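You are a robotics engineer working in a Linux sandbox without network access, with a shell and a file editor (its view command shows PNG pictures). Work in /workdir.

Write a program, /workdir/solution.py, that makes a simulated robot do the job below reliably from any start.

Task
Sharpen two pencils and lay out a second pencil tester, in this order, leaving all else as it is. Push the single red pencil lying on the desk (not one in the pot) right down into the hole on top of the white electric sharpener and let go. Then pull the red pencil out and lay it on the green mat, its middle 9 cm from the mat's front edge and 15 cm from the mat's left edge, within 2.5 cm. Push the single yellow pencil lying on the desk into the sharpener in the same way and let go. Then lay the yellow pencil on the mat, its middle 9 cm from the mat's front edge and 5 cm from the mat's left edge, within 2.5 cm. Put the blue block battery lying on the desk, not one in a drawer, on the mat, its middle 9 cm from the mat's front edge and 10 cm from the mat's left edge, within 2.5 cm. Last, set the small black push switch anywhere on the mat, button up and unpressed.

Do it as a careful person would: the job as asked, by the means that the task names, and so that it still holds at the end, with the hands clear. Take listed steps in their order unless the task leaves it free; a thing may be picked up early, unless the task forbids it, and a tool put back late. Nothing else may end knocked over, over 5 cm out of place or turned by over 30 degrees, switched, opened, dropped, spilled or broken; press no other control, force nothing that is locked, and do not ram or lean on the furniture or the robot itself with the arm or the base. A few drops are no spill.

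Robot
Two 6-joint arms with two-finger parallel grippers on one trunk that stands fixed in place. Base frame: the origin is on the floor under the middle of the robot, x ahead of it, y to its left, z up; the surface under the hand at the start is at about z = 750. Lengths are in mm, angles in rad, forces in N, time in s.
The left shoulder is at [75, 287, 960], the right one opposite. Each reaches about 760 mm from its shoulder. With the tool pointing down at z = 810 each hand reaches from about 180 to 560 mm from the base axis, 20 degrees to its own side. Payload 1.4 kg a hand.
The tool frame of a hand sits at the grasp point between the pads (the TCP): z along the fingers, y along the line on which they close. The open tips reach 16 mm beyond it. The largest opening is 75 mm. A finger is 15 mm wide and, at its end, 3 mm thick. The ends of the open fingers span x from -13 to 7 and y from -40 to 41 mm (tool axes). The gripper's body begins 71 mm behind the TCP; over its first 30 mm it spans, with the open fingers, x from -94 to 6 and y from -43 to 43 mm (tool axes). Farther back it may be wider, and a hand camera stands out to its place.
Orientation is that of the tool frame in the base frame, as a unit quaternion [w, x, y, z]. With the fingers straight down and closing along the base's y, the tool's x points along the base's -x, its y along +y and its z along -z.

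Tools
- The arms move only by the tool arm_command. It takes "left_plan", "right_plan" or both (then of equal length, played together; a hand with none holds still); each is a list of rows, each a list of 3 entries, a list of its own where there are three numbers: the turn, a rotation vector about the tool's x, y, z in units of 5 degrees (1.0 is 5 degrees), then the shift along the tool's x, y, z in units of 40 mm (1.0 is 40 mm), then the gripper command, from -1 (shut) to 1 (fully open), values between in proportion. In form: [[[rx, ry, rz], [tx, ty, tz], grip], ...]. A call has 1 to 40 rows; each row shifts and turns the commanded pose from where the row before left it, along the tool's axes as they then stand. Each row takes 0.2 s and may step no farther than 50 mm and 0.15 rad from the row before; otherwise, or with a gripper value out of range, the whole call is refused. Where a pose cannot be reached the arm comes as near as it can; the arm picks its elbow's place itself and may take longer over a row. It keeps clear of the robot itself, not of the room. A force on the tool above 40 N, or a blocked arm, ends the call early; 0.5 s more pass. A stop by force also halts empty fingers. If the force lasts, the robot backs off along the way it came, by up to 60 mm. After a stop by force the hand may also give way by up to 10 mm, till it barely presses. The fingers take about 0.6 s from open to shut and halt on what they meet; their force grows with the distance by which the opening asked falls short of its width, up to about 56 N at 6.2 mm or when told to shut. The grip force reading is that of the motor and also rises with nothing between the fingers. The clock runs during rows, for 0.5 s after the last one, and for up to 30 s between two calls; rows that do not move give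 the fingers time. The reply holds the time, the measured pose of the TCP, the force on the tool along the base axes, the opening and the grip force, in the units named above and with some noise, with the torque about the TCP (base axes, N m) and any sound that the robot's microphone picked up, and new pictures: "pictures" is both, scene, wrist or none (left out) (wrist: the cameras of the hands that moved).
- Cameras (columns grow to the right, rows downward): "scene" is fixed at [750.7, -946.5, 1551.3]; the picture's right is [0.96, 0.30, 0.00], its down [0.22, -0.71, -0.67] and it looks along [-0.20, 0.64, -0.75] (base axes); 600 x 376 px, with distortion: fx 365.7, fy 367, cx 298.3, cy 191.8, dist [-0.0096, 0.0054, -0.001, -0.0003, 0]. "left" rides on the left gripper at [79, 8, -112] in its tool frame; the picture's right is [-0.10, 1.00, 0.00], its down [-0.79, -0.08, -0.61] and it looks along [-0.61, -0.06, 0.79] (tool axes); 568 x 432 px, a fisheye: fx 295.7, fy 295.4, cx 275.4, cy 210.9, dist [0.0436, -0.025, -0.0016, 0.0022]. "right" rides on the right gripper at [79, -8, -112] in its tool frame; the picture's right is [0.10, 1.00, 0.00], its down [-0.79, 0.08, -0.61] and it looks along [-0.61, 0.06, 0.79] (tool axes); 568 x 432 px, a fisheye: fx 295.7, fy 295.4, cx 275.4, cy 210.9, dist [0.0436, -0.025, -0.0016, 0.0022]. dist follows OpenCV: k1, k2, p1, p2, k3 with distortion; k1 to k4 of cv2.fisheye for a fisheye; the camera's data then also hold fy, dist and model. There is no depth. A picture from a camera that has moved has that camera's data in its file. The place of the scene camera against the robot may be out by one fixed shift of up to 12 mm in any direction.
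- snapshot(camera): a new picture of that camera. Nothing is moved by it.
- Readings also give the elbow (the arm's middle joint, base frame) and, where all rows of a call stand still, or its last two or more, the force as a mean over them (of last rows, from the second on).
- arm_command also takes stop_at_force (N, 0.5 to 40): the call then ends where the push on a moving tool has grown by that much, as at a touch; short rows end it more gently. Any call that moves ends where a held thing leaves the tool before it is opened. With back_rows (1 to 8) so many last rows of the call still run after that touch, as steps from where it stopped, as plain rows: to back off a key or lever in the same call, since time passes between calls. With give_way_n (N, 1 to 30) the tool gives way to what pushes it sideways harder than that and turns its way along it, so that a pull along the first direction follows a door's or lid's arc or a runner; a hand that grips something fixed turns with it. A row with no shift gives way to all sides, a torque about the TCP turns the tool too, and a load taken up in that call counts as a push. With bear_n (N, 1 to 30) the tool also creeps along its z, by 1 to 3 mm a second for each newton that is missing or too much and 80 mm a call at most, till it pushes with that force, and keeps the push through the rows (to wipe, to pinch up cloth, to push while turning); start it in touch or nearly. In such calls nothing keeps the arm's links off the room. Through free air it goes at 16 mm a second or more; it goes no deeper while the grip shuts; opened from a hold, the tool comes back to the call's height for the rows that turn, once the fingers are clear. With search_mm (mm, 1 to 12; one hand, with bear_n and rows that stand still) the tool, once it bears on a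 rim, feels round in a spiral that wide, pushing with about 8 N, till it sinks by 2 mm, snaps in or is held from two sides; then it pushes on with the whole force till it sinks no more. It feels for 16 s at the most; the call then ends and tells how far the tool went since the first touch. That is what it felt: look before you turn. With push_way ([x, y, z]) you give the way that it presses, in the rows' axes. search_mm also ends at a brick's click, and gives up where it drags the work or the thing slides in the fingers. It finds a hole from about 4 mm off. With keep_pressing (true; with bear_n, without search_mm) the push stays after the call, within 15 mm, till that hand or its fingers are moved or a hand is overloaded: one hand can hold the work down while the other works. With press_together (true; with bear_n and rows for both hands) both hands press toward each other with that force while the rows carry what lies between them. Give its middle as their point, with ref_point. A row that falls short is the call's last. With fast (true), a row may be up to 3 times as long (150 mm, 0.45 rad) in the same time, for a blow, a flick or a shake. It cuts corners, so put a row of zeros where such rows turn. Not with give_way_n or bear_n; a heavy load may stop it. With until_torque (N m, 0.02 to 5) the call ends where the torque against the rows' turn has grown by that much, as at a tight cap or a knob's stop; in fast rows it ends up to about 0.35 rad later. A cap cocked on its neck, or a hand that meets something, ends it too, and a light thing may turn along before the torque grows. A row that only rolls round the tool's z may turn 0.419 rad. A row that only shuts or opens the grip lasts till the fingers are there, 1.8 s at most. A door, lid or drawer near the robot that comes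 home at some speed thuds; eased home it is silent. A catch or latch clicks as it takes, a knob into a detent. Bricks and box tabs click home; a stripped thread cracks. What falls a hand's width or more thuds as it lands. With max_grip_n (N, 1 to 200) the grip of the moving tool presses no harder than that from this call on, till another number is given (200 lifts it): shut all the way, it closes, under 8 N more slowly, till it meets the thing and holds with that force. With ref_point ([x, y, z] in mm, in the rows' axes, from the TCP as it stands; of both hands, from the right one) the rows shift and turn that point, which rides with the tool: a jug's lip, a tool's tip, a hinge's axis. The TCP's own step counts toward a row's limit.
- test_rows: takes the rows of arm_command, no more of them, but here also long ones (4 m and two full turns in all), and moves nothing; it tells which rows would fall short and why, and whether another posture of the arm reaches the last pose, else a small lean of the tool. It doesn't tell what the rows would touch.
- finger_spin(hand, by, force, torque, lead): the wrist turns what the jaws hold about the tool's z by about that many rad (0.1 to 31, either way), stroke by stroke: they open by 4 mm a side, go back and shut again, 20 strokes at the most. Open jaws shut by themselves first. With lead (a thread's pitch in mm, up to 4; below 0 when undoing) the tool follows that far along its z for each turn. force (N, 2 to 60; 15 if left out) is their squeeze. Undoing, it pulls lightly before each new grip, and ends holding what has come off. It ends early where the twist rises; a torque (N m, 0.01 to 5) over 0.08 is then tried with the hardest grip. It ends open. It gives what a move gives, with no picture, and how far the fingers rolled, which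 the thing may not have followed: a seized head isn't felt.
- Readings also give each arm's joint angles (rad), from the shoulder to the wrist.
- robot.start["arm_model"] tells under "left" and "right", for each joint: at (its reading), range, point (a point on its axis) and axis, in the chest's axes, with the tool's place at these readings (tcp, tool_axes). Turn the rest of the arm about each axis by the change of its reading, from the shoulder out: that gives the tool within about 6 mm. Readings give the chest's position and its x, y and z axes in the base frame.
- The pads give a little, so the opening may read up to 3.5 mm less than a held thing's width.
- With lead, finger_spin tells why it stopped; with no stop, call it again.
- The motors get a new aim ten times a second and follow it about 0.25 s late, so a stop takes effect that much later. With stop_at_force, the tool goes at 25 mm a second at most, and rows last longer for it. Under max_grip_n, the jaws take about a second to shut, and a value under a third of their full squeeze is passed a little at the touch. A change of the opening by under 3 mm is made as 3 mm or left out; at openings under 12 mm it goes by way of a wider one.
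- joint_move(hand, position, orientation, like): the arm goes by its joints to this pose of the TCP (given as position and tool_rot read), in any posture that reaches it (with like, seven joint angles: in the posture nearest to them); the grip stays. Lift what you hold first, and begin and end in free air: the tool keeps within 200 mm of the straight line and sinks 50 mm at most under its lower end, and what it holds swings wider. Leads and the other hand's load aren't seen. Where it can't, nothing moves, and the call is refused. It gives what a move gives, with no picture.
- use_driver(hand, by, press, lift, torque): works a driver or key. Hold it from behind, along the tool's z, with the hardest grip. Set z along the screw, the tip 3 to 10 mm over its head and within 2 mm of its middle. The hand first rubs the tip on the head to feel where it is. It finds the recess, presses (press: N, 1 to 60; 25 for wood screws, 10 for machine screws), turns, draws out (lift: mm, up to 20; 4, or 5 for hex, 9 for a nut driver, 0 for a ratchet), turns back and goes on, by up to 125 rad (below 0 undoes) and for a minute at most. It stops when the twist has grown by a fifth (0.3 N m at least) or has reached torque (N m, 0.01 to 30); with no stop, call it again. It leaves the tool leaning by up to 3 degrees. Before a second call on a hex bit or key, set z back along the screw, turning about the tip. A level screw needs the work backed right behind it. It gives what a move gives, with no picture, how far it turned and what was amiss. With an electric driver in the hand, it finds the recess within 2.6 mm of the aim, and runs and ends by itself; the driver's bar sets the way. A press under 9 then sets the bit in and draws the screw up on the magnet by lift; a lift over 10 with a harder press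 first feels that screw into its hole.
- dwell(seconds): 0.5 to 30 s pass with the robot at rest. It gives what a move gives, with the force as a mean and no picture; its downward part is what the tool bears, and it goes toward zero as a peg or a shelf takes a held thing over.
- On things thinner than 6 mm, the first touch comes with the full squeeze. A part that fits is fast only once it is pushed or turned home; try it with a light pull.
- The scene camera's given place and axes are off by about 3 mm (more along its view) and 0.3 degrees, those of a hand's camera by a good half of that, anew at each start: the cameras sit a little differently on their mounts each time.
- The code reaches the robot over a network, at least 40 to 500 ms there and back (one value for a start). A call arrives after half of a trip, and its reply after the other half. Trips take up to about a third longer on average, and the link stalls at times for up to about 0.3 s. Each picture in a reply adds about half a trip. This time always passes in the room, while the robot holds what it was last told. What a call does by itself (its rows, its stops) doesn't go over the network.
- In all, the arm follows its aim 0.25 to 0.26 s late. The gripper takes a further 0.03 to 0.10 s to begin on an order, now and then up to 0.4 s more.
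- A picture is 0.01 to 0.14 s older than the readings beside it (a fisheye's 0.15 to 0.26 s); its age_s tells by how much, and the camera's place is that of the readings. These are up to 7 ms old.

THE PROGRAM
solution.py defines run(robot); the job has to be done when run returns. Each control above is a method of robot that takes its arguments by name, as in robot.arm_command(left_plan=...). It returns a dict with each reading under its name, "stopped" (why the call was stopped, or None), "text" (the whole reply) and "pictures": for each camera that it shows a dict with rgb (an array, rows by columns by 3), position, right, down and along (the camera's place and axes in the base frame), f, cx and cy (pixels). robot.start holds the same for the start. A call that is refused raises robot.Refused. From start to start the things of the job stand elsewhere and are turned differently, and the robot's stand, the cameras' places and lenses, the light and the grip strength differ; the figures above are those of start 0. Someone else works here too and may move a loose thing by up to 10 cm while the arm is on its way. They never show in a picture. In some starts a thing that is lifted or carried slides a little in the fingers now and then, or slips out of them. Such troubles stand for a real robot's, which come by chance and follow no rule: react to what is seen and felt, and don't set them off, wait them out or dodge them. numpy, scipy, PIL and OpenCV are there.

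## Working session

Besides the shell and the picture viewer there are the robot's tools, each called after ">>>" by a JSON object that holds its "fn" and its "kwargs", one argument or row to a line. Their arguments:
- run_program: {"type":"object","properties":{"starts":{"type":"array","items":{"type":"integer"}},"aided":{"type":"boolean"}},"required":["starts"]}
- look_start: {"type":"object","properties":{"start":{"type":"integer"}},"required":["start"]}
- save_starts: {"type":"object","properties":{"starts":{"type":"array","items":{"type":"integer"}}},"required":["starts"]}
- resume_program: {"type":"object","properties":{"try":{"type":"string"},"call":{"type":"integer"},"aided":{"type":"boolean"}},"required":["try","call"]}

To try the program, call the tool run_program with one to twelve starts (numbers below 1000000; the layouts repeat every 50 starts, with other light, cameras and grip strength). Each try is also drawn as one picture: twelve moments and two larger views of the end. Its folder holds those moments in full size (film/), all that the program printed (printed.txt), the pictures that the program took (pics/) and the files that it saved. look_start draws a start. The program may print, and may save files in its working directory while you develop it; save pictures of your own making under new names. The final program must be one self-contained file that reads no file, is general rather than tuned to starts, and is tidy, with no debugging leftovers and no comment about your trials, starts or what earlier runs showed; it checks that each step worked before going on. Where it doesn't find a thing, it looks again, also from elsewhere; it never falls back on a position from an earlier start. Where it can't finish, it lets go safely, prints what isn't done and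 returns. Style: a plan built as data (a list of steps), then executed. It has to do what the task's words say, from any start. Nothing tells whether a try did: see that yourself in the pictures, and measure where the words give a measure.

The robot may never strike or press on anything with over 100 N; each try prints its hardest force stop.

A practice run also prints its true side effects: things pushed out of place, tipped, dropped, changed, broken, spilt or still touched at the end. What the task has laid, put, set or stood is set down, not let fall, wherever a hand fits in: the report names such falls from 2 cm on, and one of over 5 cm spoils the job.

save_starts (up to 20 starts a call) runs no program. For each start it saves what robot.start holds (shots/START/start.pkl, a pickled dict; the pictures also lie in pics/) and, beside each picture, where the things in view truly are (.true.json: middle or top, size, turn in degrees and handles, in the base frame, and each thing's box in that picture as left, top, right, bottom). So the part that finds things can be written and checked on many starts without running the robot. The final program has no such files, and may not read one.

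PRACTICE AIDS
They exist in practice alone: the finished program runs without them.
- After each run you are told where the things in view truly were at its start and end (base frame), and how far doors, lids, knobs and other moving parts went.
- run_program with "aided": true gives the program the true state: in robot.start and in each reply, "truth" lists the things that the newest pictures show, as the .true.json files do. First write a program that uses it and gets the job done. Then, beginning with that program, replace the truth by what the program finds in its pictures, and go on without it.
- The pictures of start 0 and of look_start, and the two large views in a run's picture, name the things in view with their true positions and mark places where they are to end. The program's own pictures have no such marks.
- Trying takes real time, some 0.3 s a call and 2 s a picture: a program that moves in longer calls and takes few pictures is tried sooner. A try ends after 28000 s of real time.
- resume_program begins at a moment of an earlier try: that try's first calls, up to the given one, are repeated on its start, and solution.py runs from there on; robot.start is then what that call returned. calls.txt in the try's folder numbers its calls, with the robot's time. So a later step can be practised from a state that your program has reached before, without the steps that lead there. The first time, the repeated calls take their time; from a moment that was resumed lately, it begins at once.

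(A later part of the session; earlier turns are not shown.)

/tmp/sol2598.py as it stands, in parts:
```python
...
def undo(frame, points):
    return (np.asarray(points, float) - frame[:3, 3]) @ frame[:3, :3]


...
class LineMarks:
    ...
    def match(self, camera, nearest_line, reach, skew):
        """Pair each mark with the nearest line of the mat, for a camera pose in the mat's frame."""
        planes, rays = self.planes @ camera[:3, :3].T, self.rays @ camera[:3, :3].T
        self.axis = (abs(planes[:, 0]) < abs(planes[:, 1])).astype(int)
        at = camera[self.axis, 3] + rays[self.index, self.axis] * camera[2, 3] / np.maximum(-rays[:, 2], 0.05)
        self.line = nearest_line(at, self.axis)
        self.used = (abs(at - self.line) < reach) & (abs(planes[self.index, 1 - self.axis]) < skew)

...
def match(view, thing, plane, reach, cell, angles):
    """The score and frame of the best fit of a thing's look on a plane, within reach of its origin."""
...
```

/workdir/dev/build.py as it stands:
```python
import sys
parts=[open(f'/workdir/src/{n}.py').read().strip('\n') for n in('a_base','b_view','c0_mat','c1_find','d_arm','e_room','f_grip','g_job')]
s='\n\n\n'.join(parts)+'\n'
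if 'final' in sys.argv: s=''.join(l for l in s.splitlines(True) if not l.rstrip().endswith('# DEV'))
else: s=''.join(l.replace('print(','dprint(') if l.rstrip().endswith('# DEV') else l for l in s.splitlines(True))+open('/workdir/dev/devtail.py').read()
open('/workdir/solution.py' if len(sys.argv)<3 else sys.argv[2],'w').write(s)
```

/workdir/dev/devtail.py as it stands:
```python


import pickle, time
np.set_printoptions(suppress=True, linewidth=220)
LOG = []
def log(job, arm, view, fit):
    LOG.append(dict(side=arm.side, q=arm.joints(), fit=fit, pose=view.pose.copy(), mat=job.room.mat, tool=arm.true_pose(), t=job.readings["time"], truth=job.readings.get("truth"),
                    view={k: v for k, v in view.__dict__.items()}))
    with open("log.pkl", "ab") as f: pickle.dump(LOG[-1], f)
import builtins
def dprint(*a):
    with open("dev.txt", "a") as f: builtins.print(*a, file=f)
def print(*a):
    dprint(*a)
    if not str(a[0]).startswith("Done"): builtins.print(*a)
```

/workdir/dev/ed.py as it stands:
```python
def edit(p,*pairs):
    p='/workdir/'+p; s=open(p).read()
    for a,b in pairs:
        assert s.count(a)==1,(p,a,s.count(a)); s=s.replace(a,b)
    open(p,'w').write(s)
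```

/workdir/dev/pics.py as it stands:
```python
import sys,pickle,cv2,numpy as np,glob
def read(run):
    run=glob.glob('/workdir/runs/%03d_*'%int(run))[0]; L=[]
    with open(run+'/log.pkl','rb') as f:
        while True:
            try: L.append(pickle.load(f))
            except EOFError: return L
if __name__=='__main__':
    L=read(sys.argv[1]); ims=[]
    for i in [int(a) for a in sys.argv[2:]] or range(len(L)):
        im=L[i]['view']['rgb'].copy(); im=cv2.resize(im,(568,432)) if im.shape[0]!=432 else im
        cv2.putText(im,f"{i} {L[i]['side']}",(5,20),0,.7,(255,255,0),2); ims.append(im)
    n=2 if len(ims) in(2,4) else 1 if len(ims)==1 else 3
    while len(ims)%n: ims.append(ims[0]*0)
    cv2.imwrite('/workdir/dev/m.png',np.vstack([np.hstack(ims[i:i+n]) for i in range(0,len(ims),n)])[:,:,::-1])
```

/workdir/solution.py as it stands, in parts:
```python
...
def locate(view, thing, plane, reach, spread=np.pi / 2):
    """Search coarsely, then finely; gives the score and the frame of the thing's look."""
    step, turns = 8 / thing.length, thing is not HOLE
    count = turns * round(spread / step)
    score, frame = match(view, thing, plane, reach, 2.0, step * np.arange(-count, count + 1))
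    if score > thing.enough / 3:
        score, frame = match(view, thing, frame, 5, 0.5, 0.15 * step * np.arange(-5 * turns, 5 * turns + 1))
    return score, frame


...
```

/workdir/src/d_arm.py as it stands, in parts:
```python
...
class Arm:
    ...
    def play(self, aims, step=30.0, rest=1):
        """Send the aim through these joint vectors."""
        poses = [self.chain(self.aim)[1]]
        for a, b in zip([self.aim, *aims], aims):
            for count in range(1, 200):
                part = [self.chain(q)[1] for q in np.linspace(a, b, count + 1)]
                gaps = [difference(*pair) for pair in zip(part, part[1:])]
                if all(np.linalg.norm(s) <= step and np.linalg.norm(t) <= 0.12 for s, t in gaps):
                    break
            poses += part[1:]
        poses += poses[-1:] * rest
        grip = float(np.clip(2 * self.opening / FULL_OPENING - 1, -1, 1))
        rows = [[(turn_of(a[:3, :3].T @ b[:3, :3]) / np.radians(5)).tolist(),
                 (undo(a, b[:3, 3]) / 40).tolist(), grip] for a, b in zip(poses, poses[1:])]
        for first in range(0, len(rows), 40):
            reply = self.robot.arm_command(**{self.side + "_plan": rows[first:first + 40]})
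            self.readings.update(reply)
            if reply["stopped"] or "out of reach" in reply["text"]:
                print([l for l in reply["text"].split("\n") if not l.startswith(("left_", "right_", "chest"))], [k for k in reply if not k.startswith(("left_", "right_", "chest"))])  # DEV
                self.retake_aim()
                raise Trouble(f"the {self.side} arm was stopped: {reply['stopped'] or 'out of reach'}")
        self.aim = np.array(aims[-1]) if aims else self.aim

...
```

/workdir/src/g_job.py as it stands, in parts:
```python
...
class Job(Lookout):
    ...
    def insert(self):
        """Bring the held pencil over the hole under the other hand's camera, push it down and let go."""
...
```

View /workdir/runs/011_start0/film.png

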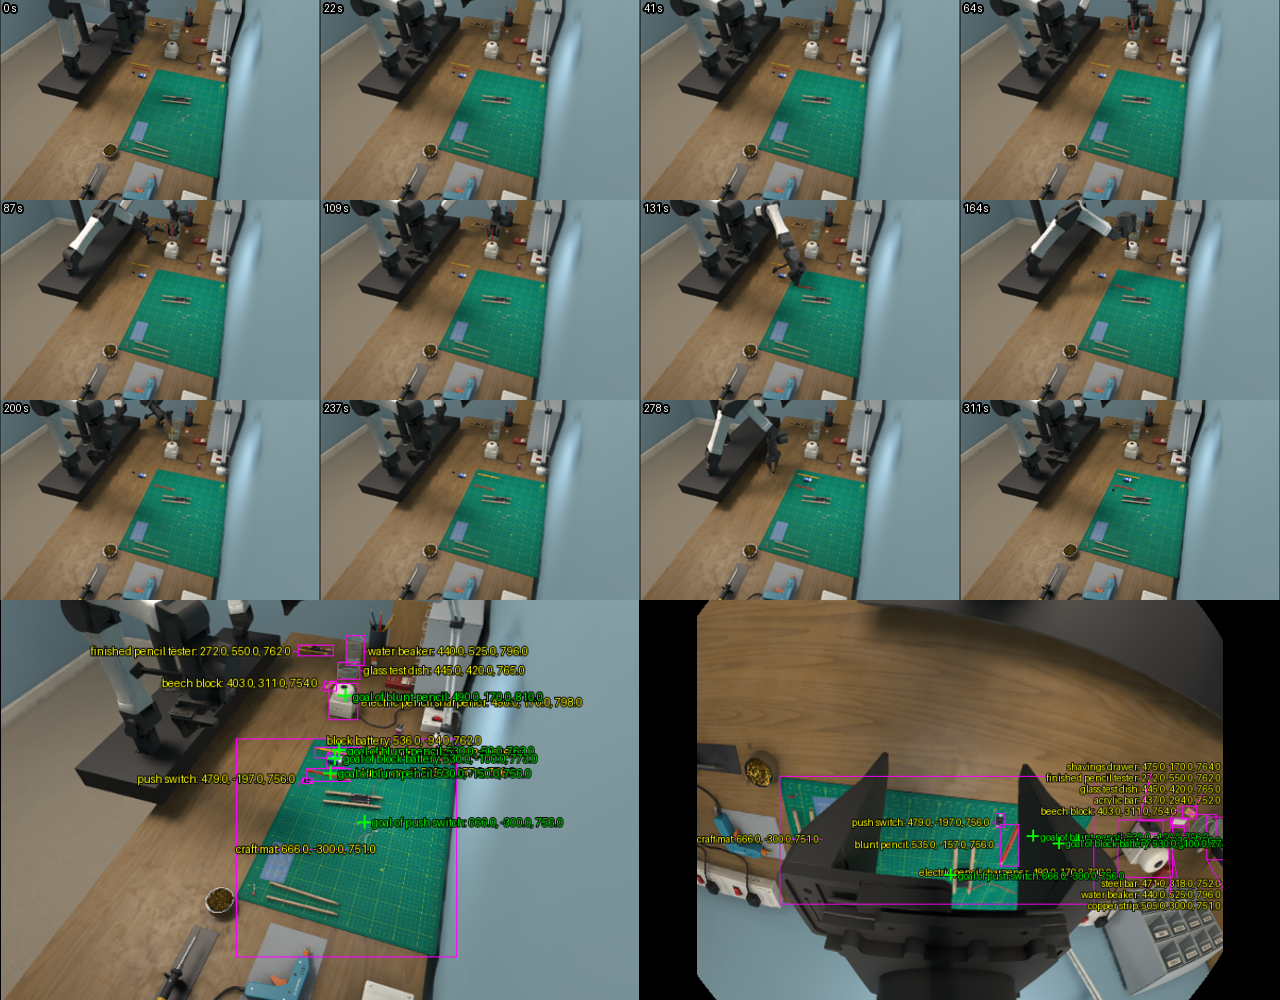

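```bash
cd /workdir; cat runs/011_start0/dev.txt | cut -c1-170
```

```text
      look 0 left 0 [-1.1  8.5 -5. ] [ 0.1 -1.5 -2.2] [1.1 1.  1.2]
      look 1 right 0 [ 8.  -3.6  6.4] [1.  2.5 4.2] [0.6 0.8 0.7]
      look 2 left 5 [-1.5  0.5 -1.2] [ 0.6 -0.  -0.3] [0.2 0.2 0.3]
      notice red pencil 0.42 [-99.1 -32.5   0.5] 0 0.18
      notice yellow pencil 0.32 [-121.1    4.     0.5] 0 0.0
      notice block battery 0.8 [ -67.6 -100.    14. ] 0 
      notice push switch 0.55 [ 135.8 -135.5    3. ] 15 
      notice sharpener's hole 0.86 [ 48.9 171.5  94. ] 0 
      look 3 left 9 [ 2.8  0.5 -0.4] [ 0.1  0.2 -0.1] [0.2 0.3 0.3]
      notice yellow pencil 0.95 [-123.6    4.     0.5] 0 -0.3
      notice push switch 0.65 [ 126.4 -231.9    3. ] 10 
      look 4 left 17 [3.4 0.3 0.6] [0.2 0.  0.1] [0.2 0.2 0.4]
      notice push switch 0.58 [  26.4 -158.5    3. ] 84 
      look 5 right 26 [10.9 -8.6  2.8] [-0.8 -0.  -0.3] [0.2 0.4 0.3]
      notice push switch 0.68 [-133.6  -80.3    0. ] -78 
      look 6 right 29 [-2.   0.9 -0.6] [-0.2  0.1  0.1] [0.2 0.3 0.3]
      notice push switch 0.69 [ 127.1 -231.1    3. ] 8 
      look 7 right 35 [-1.5  3.8 -1.1] [ 0.5  0.  -0.1] [0.5 0.4 0.7]
      notice push switch 0.59 [235.6 172.    0. ] 95 
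Done: look over the desk
    grip red pencil left cost 1.61 z [ 0.28  0.   -0.96] x -1.0 along -11.0 [ 50.  44.  92.  34. 101.  52.]
      look 8 left 45 [ 0.9  1.  -1. ] [ 0.1 -0.1  0. ] [0.5 0.5 0.6]
      notice red pencil 0.94 [-98.6 -32.4   0.5] 0 0.26
      notice push switch 0.89 [-134.6  -81.9    0. ] -82 
      notice yellow pencil 0.95 [-121.1    4.1    0.5] 0 -0.03
      notice block battery 0.84 [-69.1 -99.9  14. ] 0 
      look 9 left 48 [-0.3 -0.4 -0.7] [ 0. -0. -0.] [0.9 1.  0.6]
      notice red pencil 0.94 [-96.6 -31.5   0.5] 0 0.25
      press 3 [ 0.4 -0.1 -0. ] [-0.2, 0.0, 2.5]
      press 6 [ 0.2 -0.4 -0.3] [0.3, -0.2, 6.3]
      shut 6.5 56.1
      look 10 left 64 [-1.6  2.2 -1. ] [-0.9  0.1  0.1] [0.7 0.5 0.7]
      look 11 right 70 [-0.4 -0.6 -1.2] [-0.2 -0.2 -0.2] [0.4 0.8 1. ]
      look 12 right 82 [-0.5  1.6 -2. ] [ 0.1 -0.3  0.3] [0.7 0.8 1.3]
      ring 0.86 [ 49.4 172.5  94. ]
      ring 0.88 [ 49.4 169.5  94. ]
      ring 0.86 [ 49.4 172.5  94. ]
      ring 0.88 [ 49.4 169.5  94. ]
      sight 0.84 [-5.  0.  0.]
      sight 0.45 [-2.  -0.5  0. ]
      sight 0.84 [-1. -0.  0.]
      sight 0.45 [ 2.5 -0.5 -0. ]
      in hand [0.7 1.2 4.3] [-0.6  0.3  0. ]
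      look 13 right 84 [-0.1  1.  -1.1] [ 0.  -0.2  0.1] [0.7 0.8 1.2]
      ring 0.86 [ 49.4 169.5  94. ]
      sight 0.65 [ 3.5 -1.  -0. ]
      sight 0.65 [-0.5 -0.5  0. ]
      near [0.4 0.6 8.4] [-1.   1.8  5.9]
      in 4 [-2.7  0.9 -6.5] [-5.8, -3.3, 2.3]
      in 13 [ 2.2 -0.1 -9.8] [-0.8, 0.3, 2.0]
      press 2 [1.1 0.8 1.7] [-4.6, -2.0, 3.1]
      press 7 [0.9 1.3 0.9] [-0.7, 0.7, 5.1]
      look 14 left 99 [-1.  -1.1  0.1] [-0.1 -0.1 -0.1] [0.6 0.5 0.7]
      look 15 right 99 [-0.3  0.9 -1.5] [-0.  -0.2  0.2] [0.7 0.8 1.3]
      ring 0.86 [ 48.9 169.   94. ]
      sight 0.88 [ 4.   1.5 -0. ]
      sight 0.92 [ 1.5 -2.4 -0. ]
      sight 0.87 [ 0.5  0.  -0. ]
      sight 0.91 [-0.5  0.   0. ]
      standing (array([  1.3,  -1. , -37.9]), array([ 0.04, -0.04, -1.  ]), array([31.1, -0.5,  0.3]))
Done: push the red pencil into the sharpener
    grip red pencil left cost 4.65 z [ 0.53  0.   -0.85] x -0.8 along -43.0 [-7. 36. 98. 39. 29. 98.]
      look 16 left 111 [-0.3  2.5  0.4] [-0.1  0.1  0.2] [0.7 0.6 0.8]
      sight 0.79 [ 0.5  1.5 -0. ]
      sight 0.79 [ 0.5  0.  -0. ]
      own view [-1.5 -0.  -0.3] [-0. -0.  0.]
      shut 6.5 56.5
      look 17 left 123 [ 0.9 -0.2 -0.8] [-0.1 -0.   0. ] [0.1 0.2 0.2]
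      press 3 [ 2.9 -2.   2.7] [-2.8, 3.3, 1.5]
      press 6 [ 4.8 -5.1  1.4] [-6.3, 7.5, 4.7]
      press 9 [ 4.6 -5.5  1.3] [-1.2, 1.1, 5.1]
      look 18 left 136 [ 1.  -0.3 -0.8] [-0.  -0.   0.1] [0.1 0.2 0.2]
      notice red pencil 0.9 [  90.  -157.     3.5] -1 0.11
Done: lay the red pencil on the mat
    grip yellow pencil right cost 0.3 z [-0.  0. -1.] x 1.0 along -20.0 [45. 48. 87. 42. 91. 50.]
      look 19 right 147 [-0.1 -1.2  0.8] [-0.2  0.3  0.1] [0.7 0.7 0.5]
      notice yellow pencil 0.95 [-121.6    5.6    0.5] 0 -0.07
      notice push switch 0.99 [-133.6  -80.4    0. ] -82 
      notice red pencil 0.0 [-212.6  -15.9    0.5] 90 0.0
      notice block battery 0.25 [-38.1 -29.9  14. ] 0 
      look 20 right 150 [0.3 0.2 0.5] [-0.  -0.   0.1] [1.  0.8 0.8]
      notice yellow pencil 0.95 [-122.6    4.6    0.5] 0 0.03
      press 3 [0.9 1.4 2.3] [-1.7, -1.1, 3.6]
      press 6 [0.9 1.5 1.8] [2.5, 1.7, 7.2]
      shut 6.7 55.7
      look 21 right 164 no fit
      look 22 left 168 [ 0.4 -1.1  0.2] [-0.1  0.1 -0.1] [1.2 1.7 1.5]
      look 23 left 173 no fit
      ring 0.67 [ 48.4 171.5  94. ]
      ring 0.78 [ 47.9 169.   94. ]
      ring 0.67 [ 48.6 171.8  94. ]
      ring 0.78 [ 48.1 169.3  94. ]
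      sight 0.81 [ 4.5  0.  -0. ]
      sight 0.72 [ 5.  -3.5 -0. ]
      sight 0.81 [-1. -0.  0.]
      sight 0.72 [-0.5 -0.   0. ]
      in hand [-3.6  3.4 -3. ] [-0. -0.  0.]
      look 24 left 176 no fit
      ring 0.78 [ 48.1 169.3  94. ]
      sight 0.75 [-0.  -0.5 -0. ]
      sight 0.75 [0. 0. 0.]
      near [-0.8 -0.5  8.1] [-0.8 -0.   8.1]
      in 4 [ 0.3  0.4 -2.6] [1.1, 1.2, 2.1]
      in 13 [  0.1   0.2 -12.8] [-1.8, -1.3, 2.3]
      press 2 [-0.3  0.4 -0.5] [-4.9, -2.9, 2.2]
      press 7 [-0.6  1.  -1. ] [-2.4, -2.3, 2.9]
      look 25 right 191 no fit
      look 26 left 191 no fit
      ring 0.85 [ 47.1 169.8  94. ]
      sight 0.89 [-12.5  -0.4  -0. ]
      sight 0.89 [ 2.6  4.9 -0. ]
      sight 0.87 [1. 0. 0.]
      sight 0.88 [ 6.5  0.  -0. ]
      standing (array([  2.8,   0. , -36. ]), array([ 0.03,  0.06, -1.  ]), array([39. ,  2.3, -1.6]))
Done: push the yellow pencil into the sharpener
    grip yellow pencil left cost 2.19 z [ 0.53  0.   -0.85] x -0.8 along -5.0 [-5. 47. 82. 57. 35. 84.]
      look 27 left 203 [-0.1  2.   0.1] [ 0.  -0.2  0.2] [0.9 0.7 0.8]
      sight 0.81 [ 2.   1.5 -0. ]
      sight 0.8 [ 1.  0. -0.]
      own view [-1.6  1.2 -0.8] [-0. -0.  0.]
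      shut 6.5 56.0
      look 28 left 216 [-0.3 -0.2  0. ] [-0.3 -0.1 -0.1] [0.1 0.2 0.2]
      press 3 [2.6 0.8 0.9] [-9.6, 8.1, 1.7]
      press 6 [ 3.6 -2.8  0.7] [-5.7, 4.6, 2.4]
      look 29 left 230 [ 0.3 -0.   0.1] [-0.   0.1 -0.1] [0.1 0.2 0.2]
      notice yellow pencil 0.92 [ 87.5 -51.5   3.5] 0 0.3
Done: lay the yellow pencil on the mat
    grip block battery right cost 0.56 z [ 0.28  0.   -0.96] x -1.0 along 0.0 [ 35.  31. 116.  16. 100.  38.]
      look 30 right 240 [ 0.4 -0.  -0.1] [ 0.1 -0.   0.1] [0.3 0.5 0.4]
      notice block battery 0.8 [-68.6 -99.9  14. ] 1 
      notice push switch 0.97 [-134.6  -81.9    0. ] -82 
      notice yellow pencil 0.4 [ 36.9 -51.9   3.5] 0 0.3
      notice red pencil 0.41 [  36.9 -156.9    3.5] 0 0.3
      look 31 right 243 [-0.4  1.   0.1] [0.1 0.1 0.3] [0.5 0.6 0.4]
      notice block battery 0.85 [ -67.6 -101.9   14. ] -3 
      press 3 [-1.9 -2.2  3.4] [-5.6, -3.1, 6.2]
      press 6 [-3.3 -0.6  2.8] [-3.1, -2.7, 12.9]
      shut 25.4 55.9
      look 32 right 253 [-1.   2.4 -0.1] [0.1 0.  0.1] [0.1 0.2 0.1]
      press 3 [2.1 2.7 4.1] [-7.8, -2.8, 2.7]
      press 6 [2.4 2.7 3.4] [3.0, 1.5, 7.4]
      look 33 right 265 [ 0.3 -1.  -1. ] [ 0.1  0.1 -0. ] [0.1 0.2 0.1]
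      notice block battery 1.1 [ 93.5 -94.   17. ] 1 
Done: put the battery on the mat
      look 34 right 268 [-0.4  1.5 -1.2] [-0.1  0.1  0.3] [0.1 0.2 0.1]
    grip push switch right cost 0.21 z [-0.  0. -1.] x 1.0 along 0.0 [ 49.  33. 114.  30.  91. -44.]
      look 35 right 274 [ 1.2 -1.3  0.5] [-0.   0.2  0. ] [0.6 0.9 1.1]
      notice push switch 0.99 [-134.6  -81.4    0. ] -82 
      notice yellow pencil 0.0 [ -50.6 -171.9    0.5] 9 0.0
      notice red pencil 0.0 [ -50.6 -169.9    0.5] 3 0.0
      notice block battery 0.2 [-64.6   8.1  14. ] 56 
      look 36 right 276 no fit
      notice push switch 0.84 [-135.1  -81.5    0. ] -81 
      press 3 [-0.9 -0.   2.4] [-0.7, -0.8, 7.0]
      press 6 [-0.7 -0.3  1.7] [0.0, 1.4, 10.7]
      shut 11.5 55.9
      look 37 right 288 [0.6 1.7 0. ] [ 0.1 -0.1  0.3] [0.1 0.2 0.2]
      press 3 [-0.7  1.3  2.2] [-1.4, 0.8, 3.5]
      press 6 [-0.4  0.6  1.3] [8.2, 2.7, 6.9]
      look 38 right 299 [-0.2  1.1 -1. ] [ 0.1 -0.1  0.1] [0.2 0.2 0.1]
      notice push switch 0.74 [  38.5 -198.     3. ] 2 
      look 39 right 302 [ 0.1  0.1 -0.5] [ 0.1  0.1 -0. ] [0.2 0.2 0.2]
      notice push switch 0.77 [  38.2 -196.9    3. ] 2 
Done: set the push switch on the mat
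      look 40 right 306 [-0.9  0.2  0.1] [-0.  -0.2  0.1] [0.2 0.2 0.2]
      notice red pencil 0.72 [  73.4 -156.4    3.5] -1 0.3
      notice yellow pencil 0.94 [ 85.5 -52.1   3.5] 0 0.3
      notice block battery 1.07 [ 92.5 -95.   17. ] 1 
      notice push switch 0.91 [  38.2 -196.4    3. ] 2 
Done: check the layout
```

```bash
cd /workdir && ls runs/011_start0; sed -n 1,3p runs/011_start0/calls.txt | cut -c1-300; grep -il "sound\|hum\|whirr" runs/011_start0/*.txt; python3 - <<'EOF'
import sys; sys.path.insert(0,'/workdir/dev')
import pics
L=pics.read(11)
for i in (13,14,15,16,24,25,26,27):
    print(i,[(t['centre'],t.get('tilt'),t['size'],t.get('foot_top_z')) for t in L[i]['truth'] if t['name']=='blunt pencil' and t['centre'][2]>800])
print([t for t in L[14]['truth'] if 'sharpener' in t['name'] or t['name']=='blunt pencil'])
EOF
python3 dev/pics.py 11 12 13 14 15 22 23 24 25 26
```

```text
calls.txt
dev.txt
film
film.png
log.pkl
pics
printed.txt
solution.py
1 2.2 s arm_command
2 5.1 s arm_command
3 5.1 s snapshot
13 [([490.0, 172.0, 922.0], 90, [138.0, 8.0, 7.0], [853.0, 991.0])]
14 [([488.0, 172.0, 879.0], 92, [138.0, 8.0, 7.0], [810.0, 948.0])]
15 [([488.0, 172.0, 879.0], 92, [138.0, 8.0, 7.0], [810.0, 948.0])]
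16 [([488.0, 172.0, 879.0], 92, [138.0, 8.0, 7.0], [810.0, 948.0])]
24 [([489.0, 171.0, 931.0], 90, [150.0, 8.0, 7.0], [856.0, 1006.0])]
25 [([489.0, 166.0, 885.0], 94, [150.0, 8.0, 7.0], [810.0, 960.0])]
26 [([489.0, 166.0, 885.0], 94, [150.0, 8.0, 7.0], [810.0, 960.0])]
27 [([489.0, 166.0, 885.0], 94, [150.0, 8.0, 7.0], [810.0, 960.0])]
[{'name': 'blunt pencil', 'centre': [488.0, 172.0, 879.0], 'size': [138.0, 8.0, 7.0], 'yaw': -42.0, 'tilt': 92, 'foot_top_z': [810.0, 948.0]}, {'name': 'sharpener hole', 'top': [490.0, 170.0, 810.0], 'size': [9.0, 9.0], 'yaw': -90.0}, {'name': 'blunt pencil', 'centre': [310.0, 4.0, 753.0], 'size': [150.0, 8.0, 7.0], 'yaw': 180.0, 'tilt': 0, 'foot_top_z': [750.0, 757.0]}, {'name': 'electric pencil sharpener', 'centre': [490.0, 170.0, 798.0], 'size': [76.0, 80.0, 97.0], 'yaw': -90.0, 'tilt': 0, 'foot_top_z': [750.0, 847.0]}, {'name': 'sharpener cord', 'centre': [658.0, 177.0, 763.0], 'corners': [[780.0, 235.0, 801.0], [780.0, 235.0, 801.0], [529.0, 155.0, 762.0], [593.0, 125.0, 753.0]], 'top_z': 801.0}]
```

View /workdir/dev/m.png

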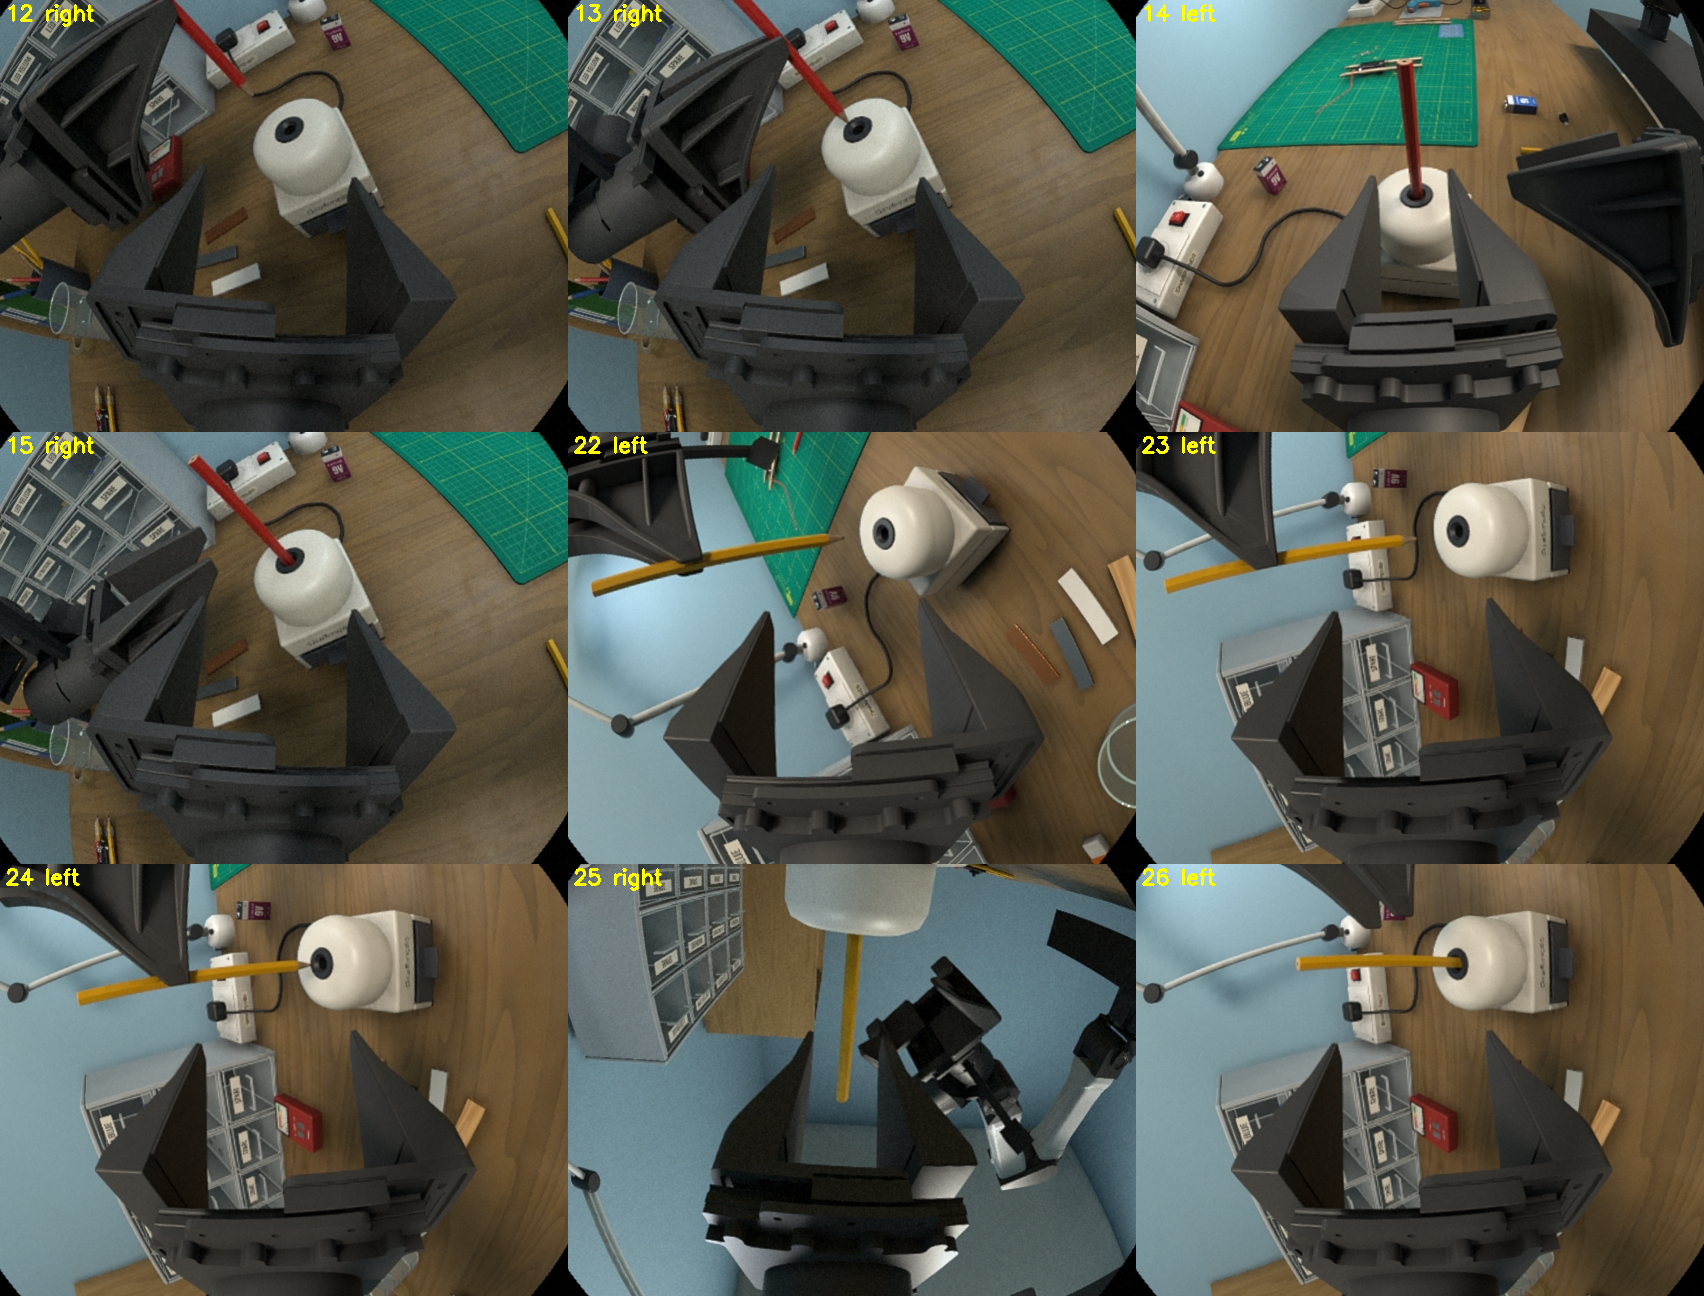

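```bash
cd /workdir && python3 - <<'EOF'
import sys; sys.path.insert(0,'/workdir/dev')
from ed import edit
edit('src/c1_find.py',
("""    if score > thing.enough / 3:
        score, frame = match(view, thing, frame, 5,""","""    if score > thing.enough / 3:
        if np.abs(undo(plane, frame[:3, 3])).max() > reach - 3:
            frame = match(view, thing, frame, 0.7 * thing.length, 2.0, step * np.arange(-turns, turns + 1))[1]
        score, frame = match(view, thing, frame, 5,"""))
edit('src/d_arm.py',
("""            self.readings.update(reply)
            if reply""","""            self.readings.update(reply)
            [print("      heard", l) for l in reply["text"].split("\\n") if not l.startswith(("left_", "right_", "chest", "time", "truth"))]  # DEV
            if reply"""))
EOF
python3 dev/build.py
cat > dev/score.py <<'EOF'
"""usage: score.py < pasted truth lines   (not used)"""
EOF
```

```text
(no output)
```

>>> {"fn": "run_program", "kwargs": {
  "starts": [1,2,4,9],
  "aided": true
}}

```text
start 1: the program ran to its end; ended at 585 s after 222 calls; force stops 0; side effects: none; picture: runs/012_start1/film.png
truly, at the start (base frame, mm): blunt pencil middle [301.0, 87.0, 753.0], turned 0.0 degrees; sharpener hole top [490.0, 270.0, 810.0], turned -90.0 degrees; craft mat middle [666.0, -200.0, 751.0], turned -90.0 degrees; blunt pencil middle [339.0, 115.0, 753.0], turned 180.0 degrees; block battery middle [374.0, 0.0, 759.0], turned -90.0 degrees; push switch middle [217.0, -20.0, 753.0], turned 62.0 degrees; electric pencil sharpener middle [490.0, 270.0, 798.0], turned -90.0 degrees; shavings drawer middle [475.0, 270.0, 764.0], slid to 0.0 (shut 0.0, open 48.0); beech block middle [403.0, 411.0, 754.0], turned -103.0 degrees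; acrylic bar middle [437.0, 394.0, 752.0], turned -88.0 degrees; steel bar middle [471.0, 418.0, 752.0], turned -96.0 degrees; copper strip middle [505.0, 400.0, 751.0], turned -81.0 degrees; glued pencil middle [627.0, -118.0, 762.0], turned 9.0 degrees; glued pencil middle [631.0, -152.0, 762.0], turned 9.0 degrees; release card middle [501.0, -380.0, 753.0], turned -87.0 degrees
truly, at the end (base frame, mm): blunt pencil middle [533.0, -57.0, 756.0], turned -1.0 degrees; sharpener hole top [490.0, 270.0, 810.0], turned -90.0 degrees; craft mat middle [666.0, -200.0, 751.0], turned -90.0 degrees; blunt pencil middle [531.0, 43.0, 756.0], turned -1.0 degrees; block battery middle [535.0, 4.0, 762.0], turned -90.0 degrees; push switch middle [188.0, -89.0, 753.0], turned 61.0 degrees; beech block middle [403.0, 411.0, 754.0], turned -103.0 degrees; acrylic bar middle [437.0, 394.0, 752.0], turned -88.0 degrees; electric pencil sharpener middle [490.0, 270.0, 798.0], turned -90.0 degrees; shavings drawer middle [475.0, 270.0, 764.0], slid to 0.0 (shut 0.0, open 48.0); steel bar middle [471.0, 418.0, 752.0], turned -96.0 degrees; brass wool tin middle [420.0, -525.0, 766.0], turned -90.0 degrees; tape strip middle [499.0, -347.0, 754.0], its own corners [[480.0, -337.0, 754.0], [479.0, -356.0, 754.0], [518.0, -357.0, 758.0], [518.0, -338.0, 758.0]], 100% lying open; push switch button middle [188.0, -89.0, 759.0], slid to -0.0 (shut 0.0, open 2.0); tape strip middle [501.0, -380.0, 754.0], its own corners [[481.0, -371.0, 754.0], [481.0, -390.0, 754.0], [520.0, -389.0, 758.0], [520.0, -370.0, 758.0]], 100% lying open; release card middle [501.0, -380.0, 753.0], turned -87.0 degrees
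truly, parts that move: shavings drawer slides from 0 (shut) to 48 (open) mm: 0 at the start, 0 to 0 on the way, 0 at the end; tester button slides from 0 (shut) to 2 (open) mm: -0 at the start, -0 to -0 on the way, -0 at the end; push switch button slides from 0 (shut) to 2 (open) mm: -0 at the start, -0 to -0 on the way, -0 at the end; top right parts cabinet drawer slides from 0 (shut) to 125 (open) mm: 0 at the start, 0 to 0 on the way, 0 at the end
Trouble: the hands' cameras saw too little of the mat
Trouble: the left arm was stopped: out of reach
Trouble: the push switch is not where it was
Trouble: the left arm was stopped: out of reach
Trouble: the left arm was stopped: out of reach
Trouble: the left arm was stopped: out of reach
Trouble: the left arm was stopped: out of reach
Trouble: the left arm was stopped: out of reach
Trouble: the left arm was stopped: out of reach
Not done: set the push switch on the mat; check the layout

start 2: the program ran to its end; ended at 423 s after 182 calls; force stops 0; side effects: none; picture: runs/012_start2/film.png
truly, at the start (base frame, mm): blunt pencil middle [414.0, -67.0, 753.0], turned -45.0 degrees; sharpener hole top [679.0, -14.0, 810.0], turned -135.0 degrees; craft mat middle [471.0, -471.0, 751.0], turned -135.0 degrees; blunt pencil middle [453.0, 1.0, 753.0], turned 135.0 degrees; block battery middle [406.0, -123.0, 759.0], turned -135.0 degrees; push switch middle [262.0, 50.0, 753.0], turned 108.0 degrees; tape strip middle [249.0, -457.0, 754.0], its own corners [[242.0, -436.0, 754.0], [228.0, -449.0, 754.0], [255.0, -477.0, 758.0], [269.0, -464.0, 758.0]], 100% lying open; glued pencil middle [480.0, -412.0, 762.0], turned -36.0 degrees; wire middle [499.0, -401.0, 772.0]; glued pencil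 middle [502.0, -385.0, 762.0], turned -36.0 degrees; taped battery middle [503.0, -407.0, 762.0], turned -126.0 degrees; tape strip middle [227.0, -481.0, 754.0], its own corners [[219.0, -461.0, 754.0], [206.0, -475.0, 754.0], [234.0, -501.0, 758.0], [247.0, -488.0, 758.0]], 100% lying open; release card middle [227.0, -482.0, 753.0], turned -132.0 degrees; battery clip middle [525.0, -423.0, 762.0], turned -126.0 degrees; tape strip middle [205.0, -506.0, 754.0], its own corners [[195.0, -486.0, 754.0], [183.0, -501.0, 754.0], [214.0, -525.0, 758.0], [226.0, -511.0, 758.0]], 100% lying open; wire middle [443.0, -520.0, 754.0]
truly, at the end (base frame, mm): blunt pencil middle [480.0, -268.0, 756.0], turned -57.0 degrees; sharpener hole top [678.0, -14.0, 810.0], turned -135.0 degrees; craft mat middle [471.0, -471.0, 751.0], turned -135.0 degrees; blunt pencil middle [550.0, -196.0, 756.0], turned -57.0 degrees; block battery middle [523.0, -233.0, 762.0], turned -134.0 degrees; push switch middle [428.0, -252.0, 756.0], turned -44.0 degrees; tape strip middle [249.0, -457.0, 754.0], its own corners [[242.0, -436.0, 754.0], [228.0, -449.0, 754.0], [255.0, -477.0, 758.0], [269.0, -464.0, 758.0]], 100% lying open; release card middle [227.0, -482.0, 753.0], turned -132.0 degrees; tape strip middle [205.0, -506.0, 754.0], its own corners [[195.0, -486.0, 754.0], [183.0, -501.0, 754.0], [214.0, -525.0, 758.0], [226.0, -511.0, 758.0]], 100% lying open; led middle [146.0, -524.0, 756.0], turned -115.0 degrees; glued pencil middle [480.0, -412.0, 762.0], turned -36.0 degrees; wire middle [499.0, -401.0, 772.0]; pencil middle [244.0, -591.0, 756.0], turned -47.0 degrees; glued pencil middle [502.0, -385.0, 762.0], turned -36.0 degrees; brass wool tin middle [67.0, -527.0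, 766.0], turned -135.0 degrees; taped battery middle [503.0, -407.0, 762.0], turned -126.0 degrees
truly, parts that move: shavings drawer slides from 0 (shut) to 48 (open) mm: 0 at the start, 0 to 0 on the way, 0 at the end; push switch button slides from 0 (shut) to 2 (open) mm: -0 at the start, -0 to -0 on the way, -0 at the end; sharpener power switch turns from -10 (shut) to 10 (open) degrees: 10 at the start, 10 to 10 on the way, 10 at the end; lamp button slides from 0 (shut) to 3 (open) mm: -0 at the start, -0 to -0 on the way, -0 at the end; top right parts cabinet drawer slides from 0 (shut) to 125 (open) mm: 0 at the start, 0 to 0 on the way, 0 at the end
Trouble: the hands' cameras saw too little of the mat

start 4: the program ran to its end; ended at 786 s after 531 calls; force stops 0; side effects: none; picture: runs/012_start4/film.png
truly, at the start (base frame, mm): blunt pencil middle [398.0, -110.0, 753.0], turned 0.0 degrees; sharpener hole top [540.0, 120.0, 810.0], turned -90.0 degrees; craft mat middle [716.0, -350.0, 751.0], turned -90.0 degrees; blunt pencil middle [391.0, -79.0, 753.0], turned 180.0 degrees; block battery middle [424.0, -150.0, 759.0], turned -90.0 degrees; push switch middle [286.0, -215.0, 753.0], turned -44.0 degrees; electric pencil sharpener middle [540.0, 120.0, 798.0], turned -90.0 degrees; shavings drawer middle [525.0, 120.0, 764.0], slid to 0.0 (shut 0.0, open 48.0); beech block middle [453.0, 261.0, 754.0], turned -103.0 degrees; acrylic bar middle [487.0, 244.0, 752.0], turned -88.0 degrees; steel bar middle [521.0, 268.0, 752.0], turned -96.0 degrees; copper strip middle [555.0, 250.0, 751.0], turned -81.0 degrees; release card middle [551.0, -530.0, 753.0], turned -87.0 degrees
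truly, at the end (base frame, mm): blunt pencil middle [578.0, -101.0, 756.0], turned 30.0 degrees; sharpener hole top [542.0, 124.0, 810.0], turned -93.0 degrees; craft mat middle [718.0, -349.0, 751.0], turned -90.0 degrees; blunt pencil middle [391.0, -79.0, 753.0], turned 180.0 degrees; block battery middle [424.0, -150.0, 759.0], turned -90.0 degrees; push switch middle [286.0, -215.0, 753.0], turned -44.0 degrees; finished pencil tester middle [322.0, 500.0, 762.0], turned -90.0 degrees; beech block middle [453.0, 261.0, 754.0], turned -103.0 degrees; water beaker middle [490.0, 475.0, 796.0], turned -90.0 degrees; glass test dish middle [495.0, 370.0, 765.0], turned -90.0 degrees; acrylic bar middle [487.0, 244.0, 752.0], turned -88.0 degrees; steel bar middle [521.0, 268.0, 752.0], turned -96.0 degrees; roll of clear tape middle [470.0, 565.0, 759.0], turned -90.0 degrees; copper strip middle [555.0, 250.0, 751.0], turned -81.0 degrees; electric pencil sharpener middle [542.0, 124.0, 798.0], turned -93.0 degrees; tape strip middle [550.0, -496.0, 754.0], its own corners [[530.0, -486.0, 754.0], [529.0, -505.0, 754.0], [568.0, -507.0, 758.0], [569.0, -488.0, 758.0]], 100% lying open
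truly, parts that move: shavings drawer slides from 0 (shut) to 48 (open) mm: 0 at the start, 0 to 0 on the way, 0 at the end; push switch button slides from 0 (shut) to 2 (open) mm: -0 at the start, -0 to -0 on the way, -0 at the end; tester button slides from 0 (shut) to 2 (open) mm: -0 at the start, -0 to -0 on the way, -0 at the end
Trouble: the red pencil could not be taken
Trouble: the red pencil is in the fingers' way
Trouble: the red pencil is in the fingers' way
Trouble: the red pencil could not be taken
Trouble: the red pencil could not be taken
Trouble: the red pencil could not be taken
Trouble: the red pencil could not be taken
Trouble: the red pencil is in the fingers' way
Not done: push the red pencil into the sharpener; lay the red pencil on the mat; push the yellow pencil into the sharpener; lay the yellow pencil on the mat; put the battery on the mat; set the push switch on the mat; check the layout

start 9: the program ran to its end; ended at 140 s after 71 calls; force stops 0; side effects: blunt pencil is still touched; picture: runs/012_start9/film.png
truly, at the start (base frame, mm): blunt pencil middle [302.0, 218.0, 753.0], turned 45.0 degrees; sharpener hole top [262.0, 502.0, 810.0], turned -45.0 degrees; craft mat middle [718.0, 294.0, 751.0], turned -45.0 degrees; blunt pencil middle [251.0, 282.0, 753.0], turned -135.0 degrees; block battery middle [371.0, 229.0, 759.0], turned -45.0 degrees; push switch middle [223.0, 60.0, 753.0], turned -9.0 degrees; push switch button middle [223.0, 60.0, 759.0], slid to -0.0 (shut 0.0, open 2.0); electric pencil sharpener middle [262.0, 502.0, 798.0], turned -45.0 degrees; shavings drawer middle [251.0, 491.0, 764.0], slid to 0.0 (shut 0.0, open 48.0); acrylic bar middle [136.0, 552.0, 752.0], turned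 -43.0 degrees; beech block middle [100.0, 540.0, 754.0], turned -58.0 degrees; block battery middle [470.0, 590.0, 774.0], turned -60.0 degrees; sharpener cord middle [375.0, 626.0, 763.0]; copper strip middle [180.0, 605.0, 751.0], turned -36.0 degrees; steel bar middle [144.0, 593.0, 752.0], turned -51.0 degrees; glued pencil middle [633.0, 325.0, 762.0], turned 54.0 degrees
truly, at the end (base frame, mm): blunt pencil middle [282.0, 374.0, 997.0], turned 178.0 degrees; sharpener hole top [262.0, 502.0, 810.0], turned -45.0 degrees; craft mat middle [718.0, 294.0, 751.0], turned -45.0 degrees; blunt pencil middle [251.0, 282.0, 753.0], turned -135.0 degrees; block battery middle [371.0, 229.0, 759.0], turned -45.0 degrees; push switch middle [223.0, 60.0, 753.0], turned -9.0 degrees; electric pencil sharpener middle [262.0, 502.0, 798.0], turned -45.0 degrees; shavings drawer middle [251.0, 491.0, 764.0], slid to 0.0 (shut 0.0, open 48.0); block battery middle [470.0, 590.0, 774.0], turned -60.0 degrees; acrylic bar middle [136.0, 552.0, 752.0], turned -43.0 degrees; sharpener cord middle [375.0, 626.0, 763.0]; beech block middle [100.0, 540.0, 754.0], turned -58.0 degrees; copper strip middle [180.0, 605.0, 751.0], turned -36.0 degrees; glued pencil middle [633.0, 325.0, 762.0], turned 54.0 degrees; steel bar middle [144.0, 593.0, 752.0], turned -51.0 degrees; wire middle [623.0, 416.0, 756.0]
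truly, parts that move: push switch button slides from 0 (shut) to 2 (open) mm: -0 at the start, -0 to -0 on the way, -0 at the end; shavings drawer slides from 0 (shut) to 48 (open) mm: 0 at the start, 0 to 0 on the way, 0 at the end; sharpener power switch turns from -10 (shut) to 10 (open) degrees: 10 at the start, 10 to 10 on the way, 10 at the end; top right parts cabinet drawer slides from 0 (shut) to 125 (open) mm: 0 at the start, 0 to 0 on the way, 0 at the end; middle right parts cabinet drawer slides from 0 (shut) to 125 (open) mm: 0 at the start, 0 to 0 on the way, 0 at the end; bottom right parts cabinet drawer slides from 0 (shut) to 125 (open) mm: 0 at the start, 0 to 0 on the way, 0 at the end; lamp button slides from 0 (shut) to 3 (open) mm: -0 at the start, -0 to -0 on the way, -0 at the end
Trouble: the left arm was stopped: out of reach
Trouble: the left arm was stopped: out of reach
Trouble: the sharpener's hole is not where it was
The aim was not set anew: it found no way there; nothing moved
Trouble: the right arm was stopped: out of reach
The aim was not set anew: it found no way there; nothing moved
Trouble: the right arm was stopped: out of reach
The aim was not set anew: it found no way there; nothing moved
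Trouble: the right arm was stopped: out of reach
The aim was not set anew: it found no way there; nothing moved
Trouble: the right arm was stopped: out of reach
The aim was not set anew: it found no way there; nothing moved
Trouble: the right arm was stopped: out of reach
Not done: push the red pencil into the sharpener; lay the red pencil on the mat; push the yellow pencil into the sharpener; lay the yellow pencil on the mat; put the battery on the mat; set the push switch on the mat; check the layout
The aim was not set anew: it found no way there; nothing moved
Trouble: the right arm was stopped: out of reach
The aim was not set anew: it found no way there; nothing moved
Trouble: the right arm was stopped: out of reach
The aim was not set anew: it found no way there; nothing moved
Trouble: the right arm was stopped: out of reach
Not done: take the hands clear
```

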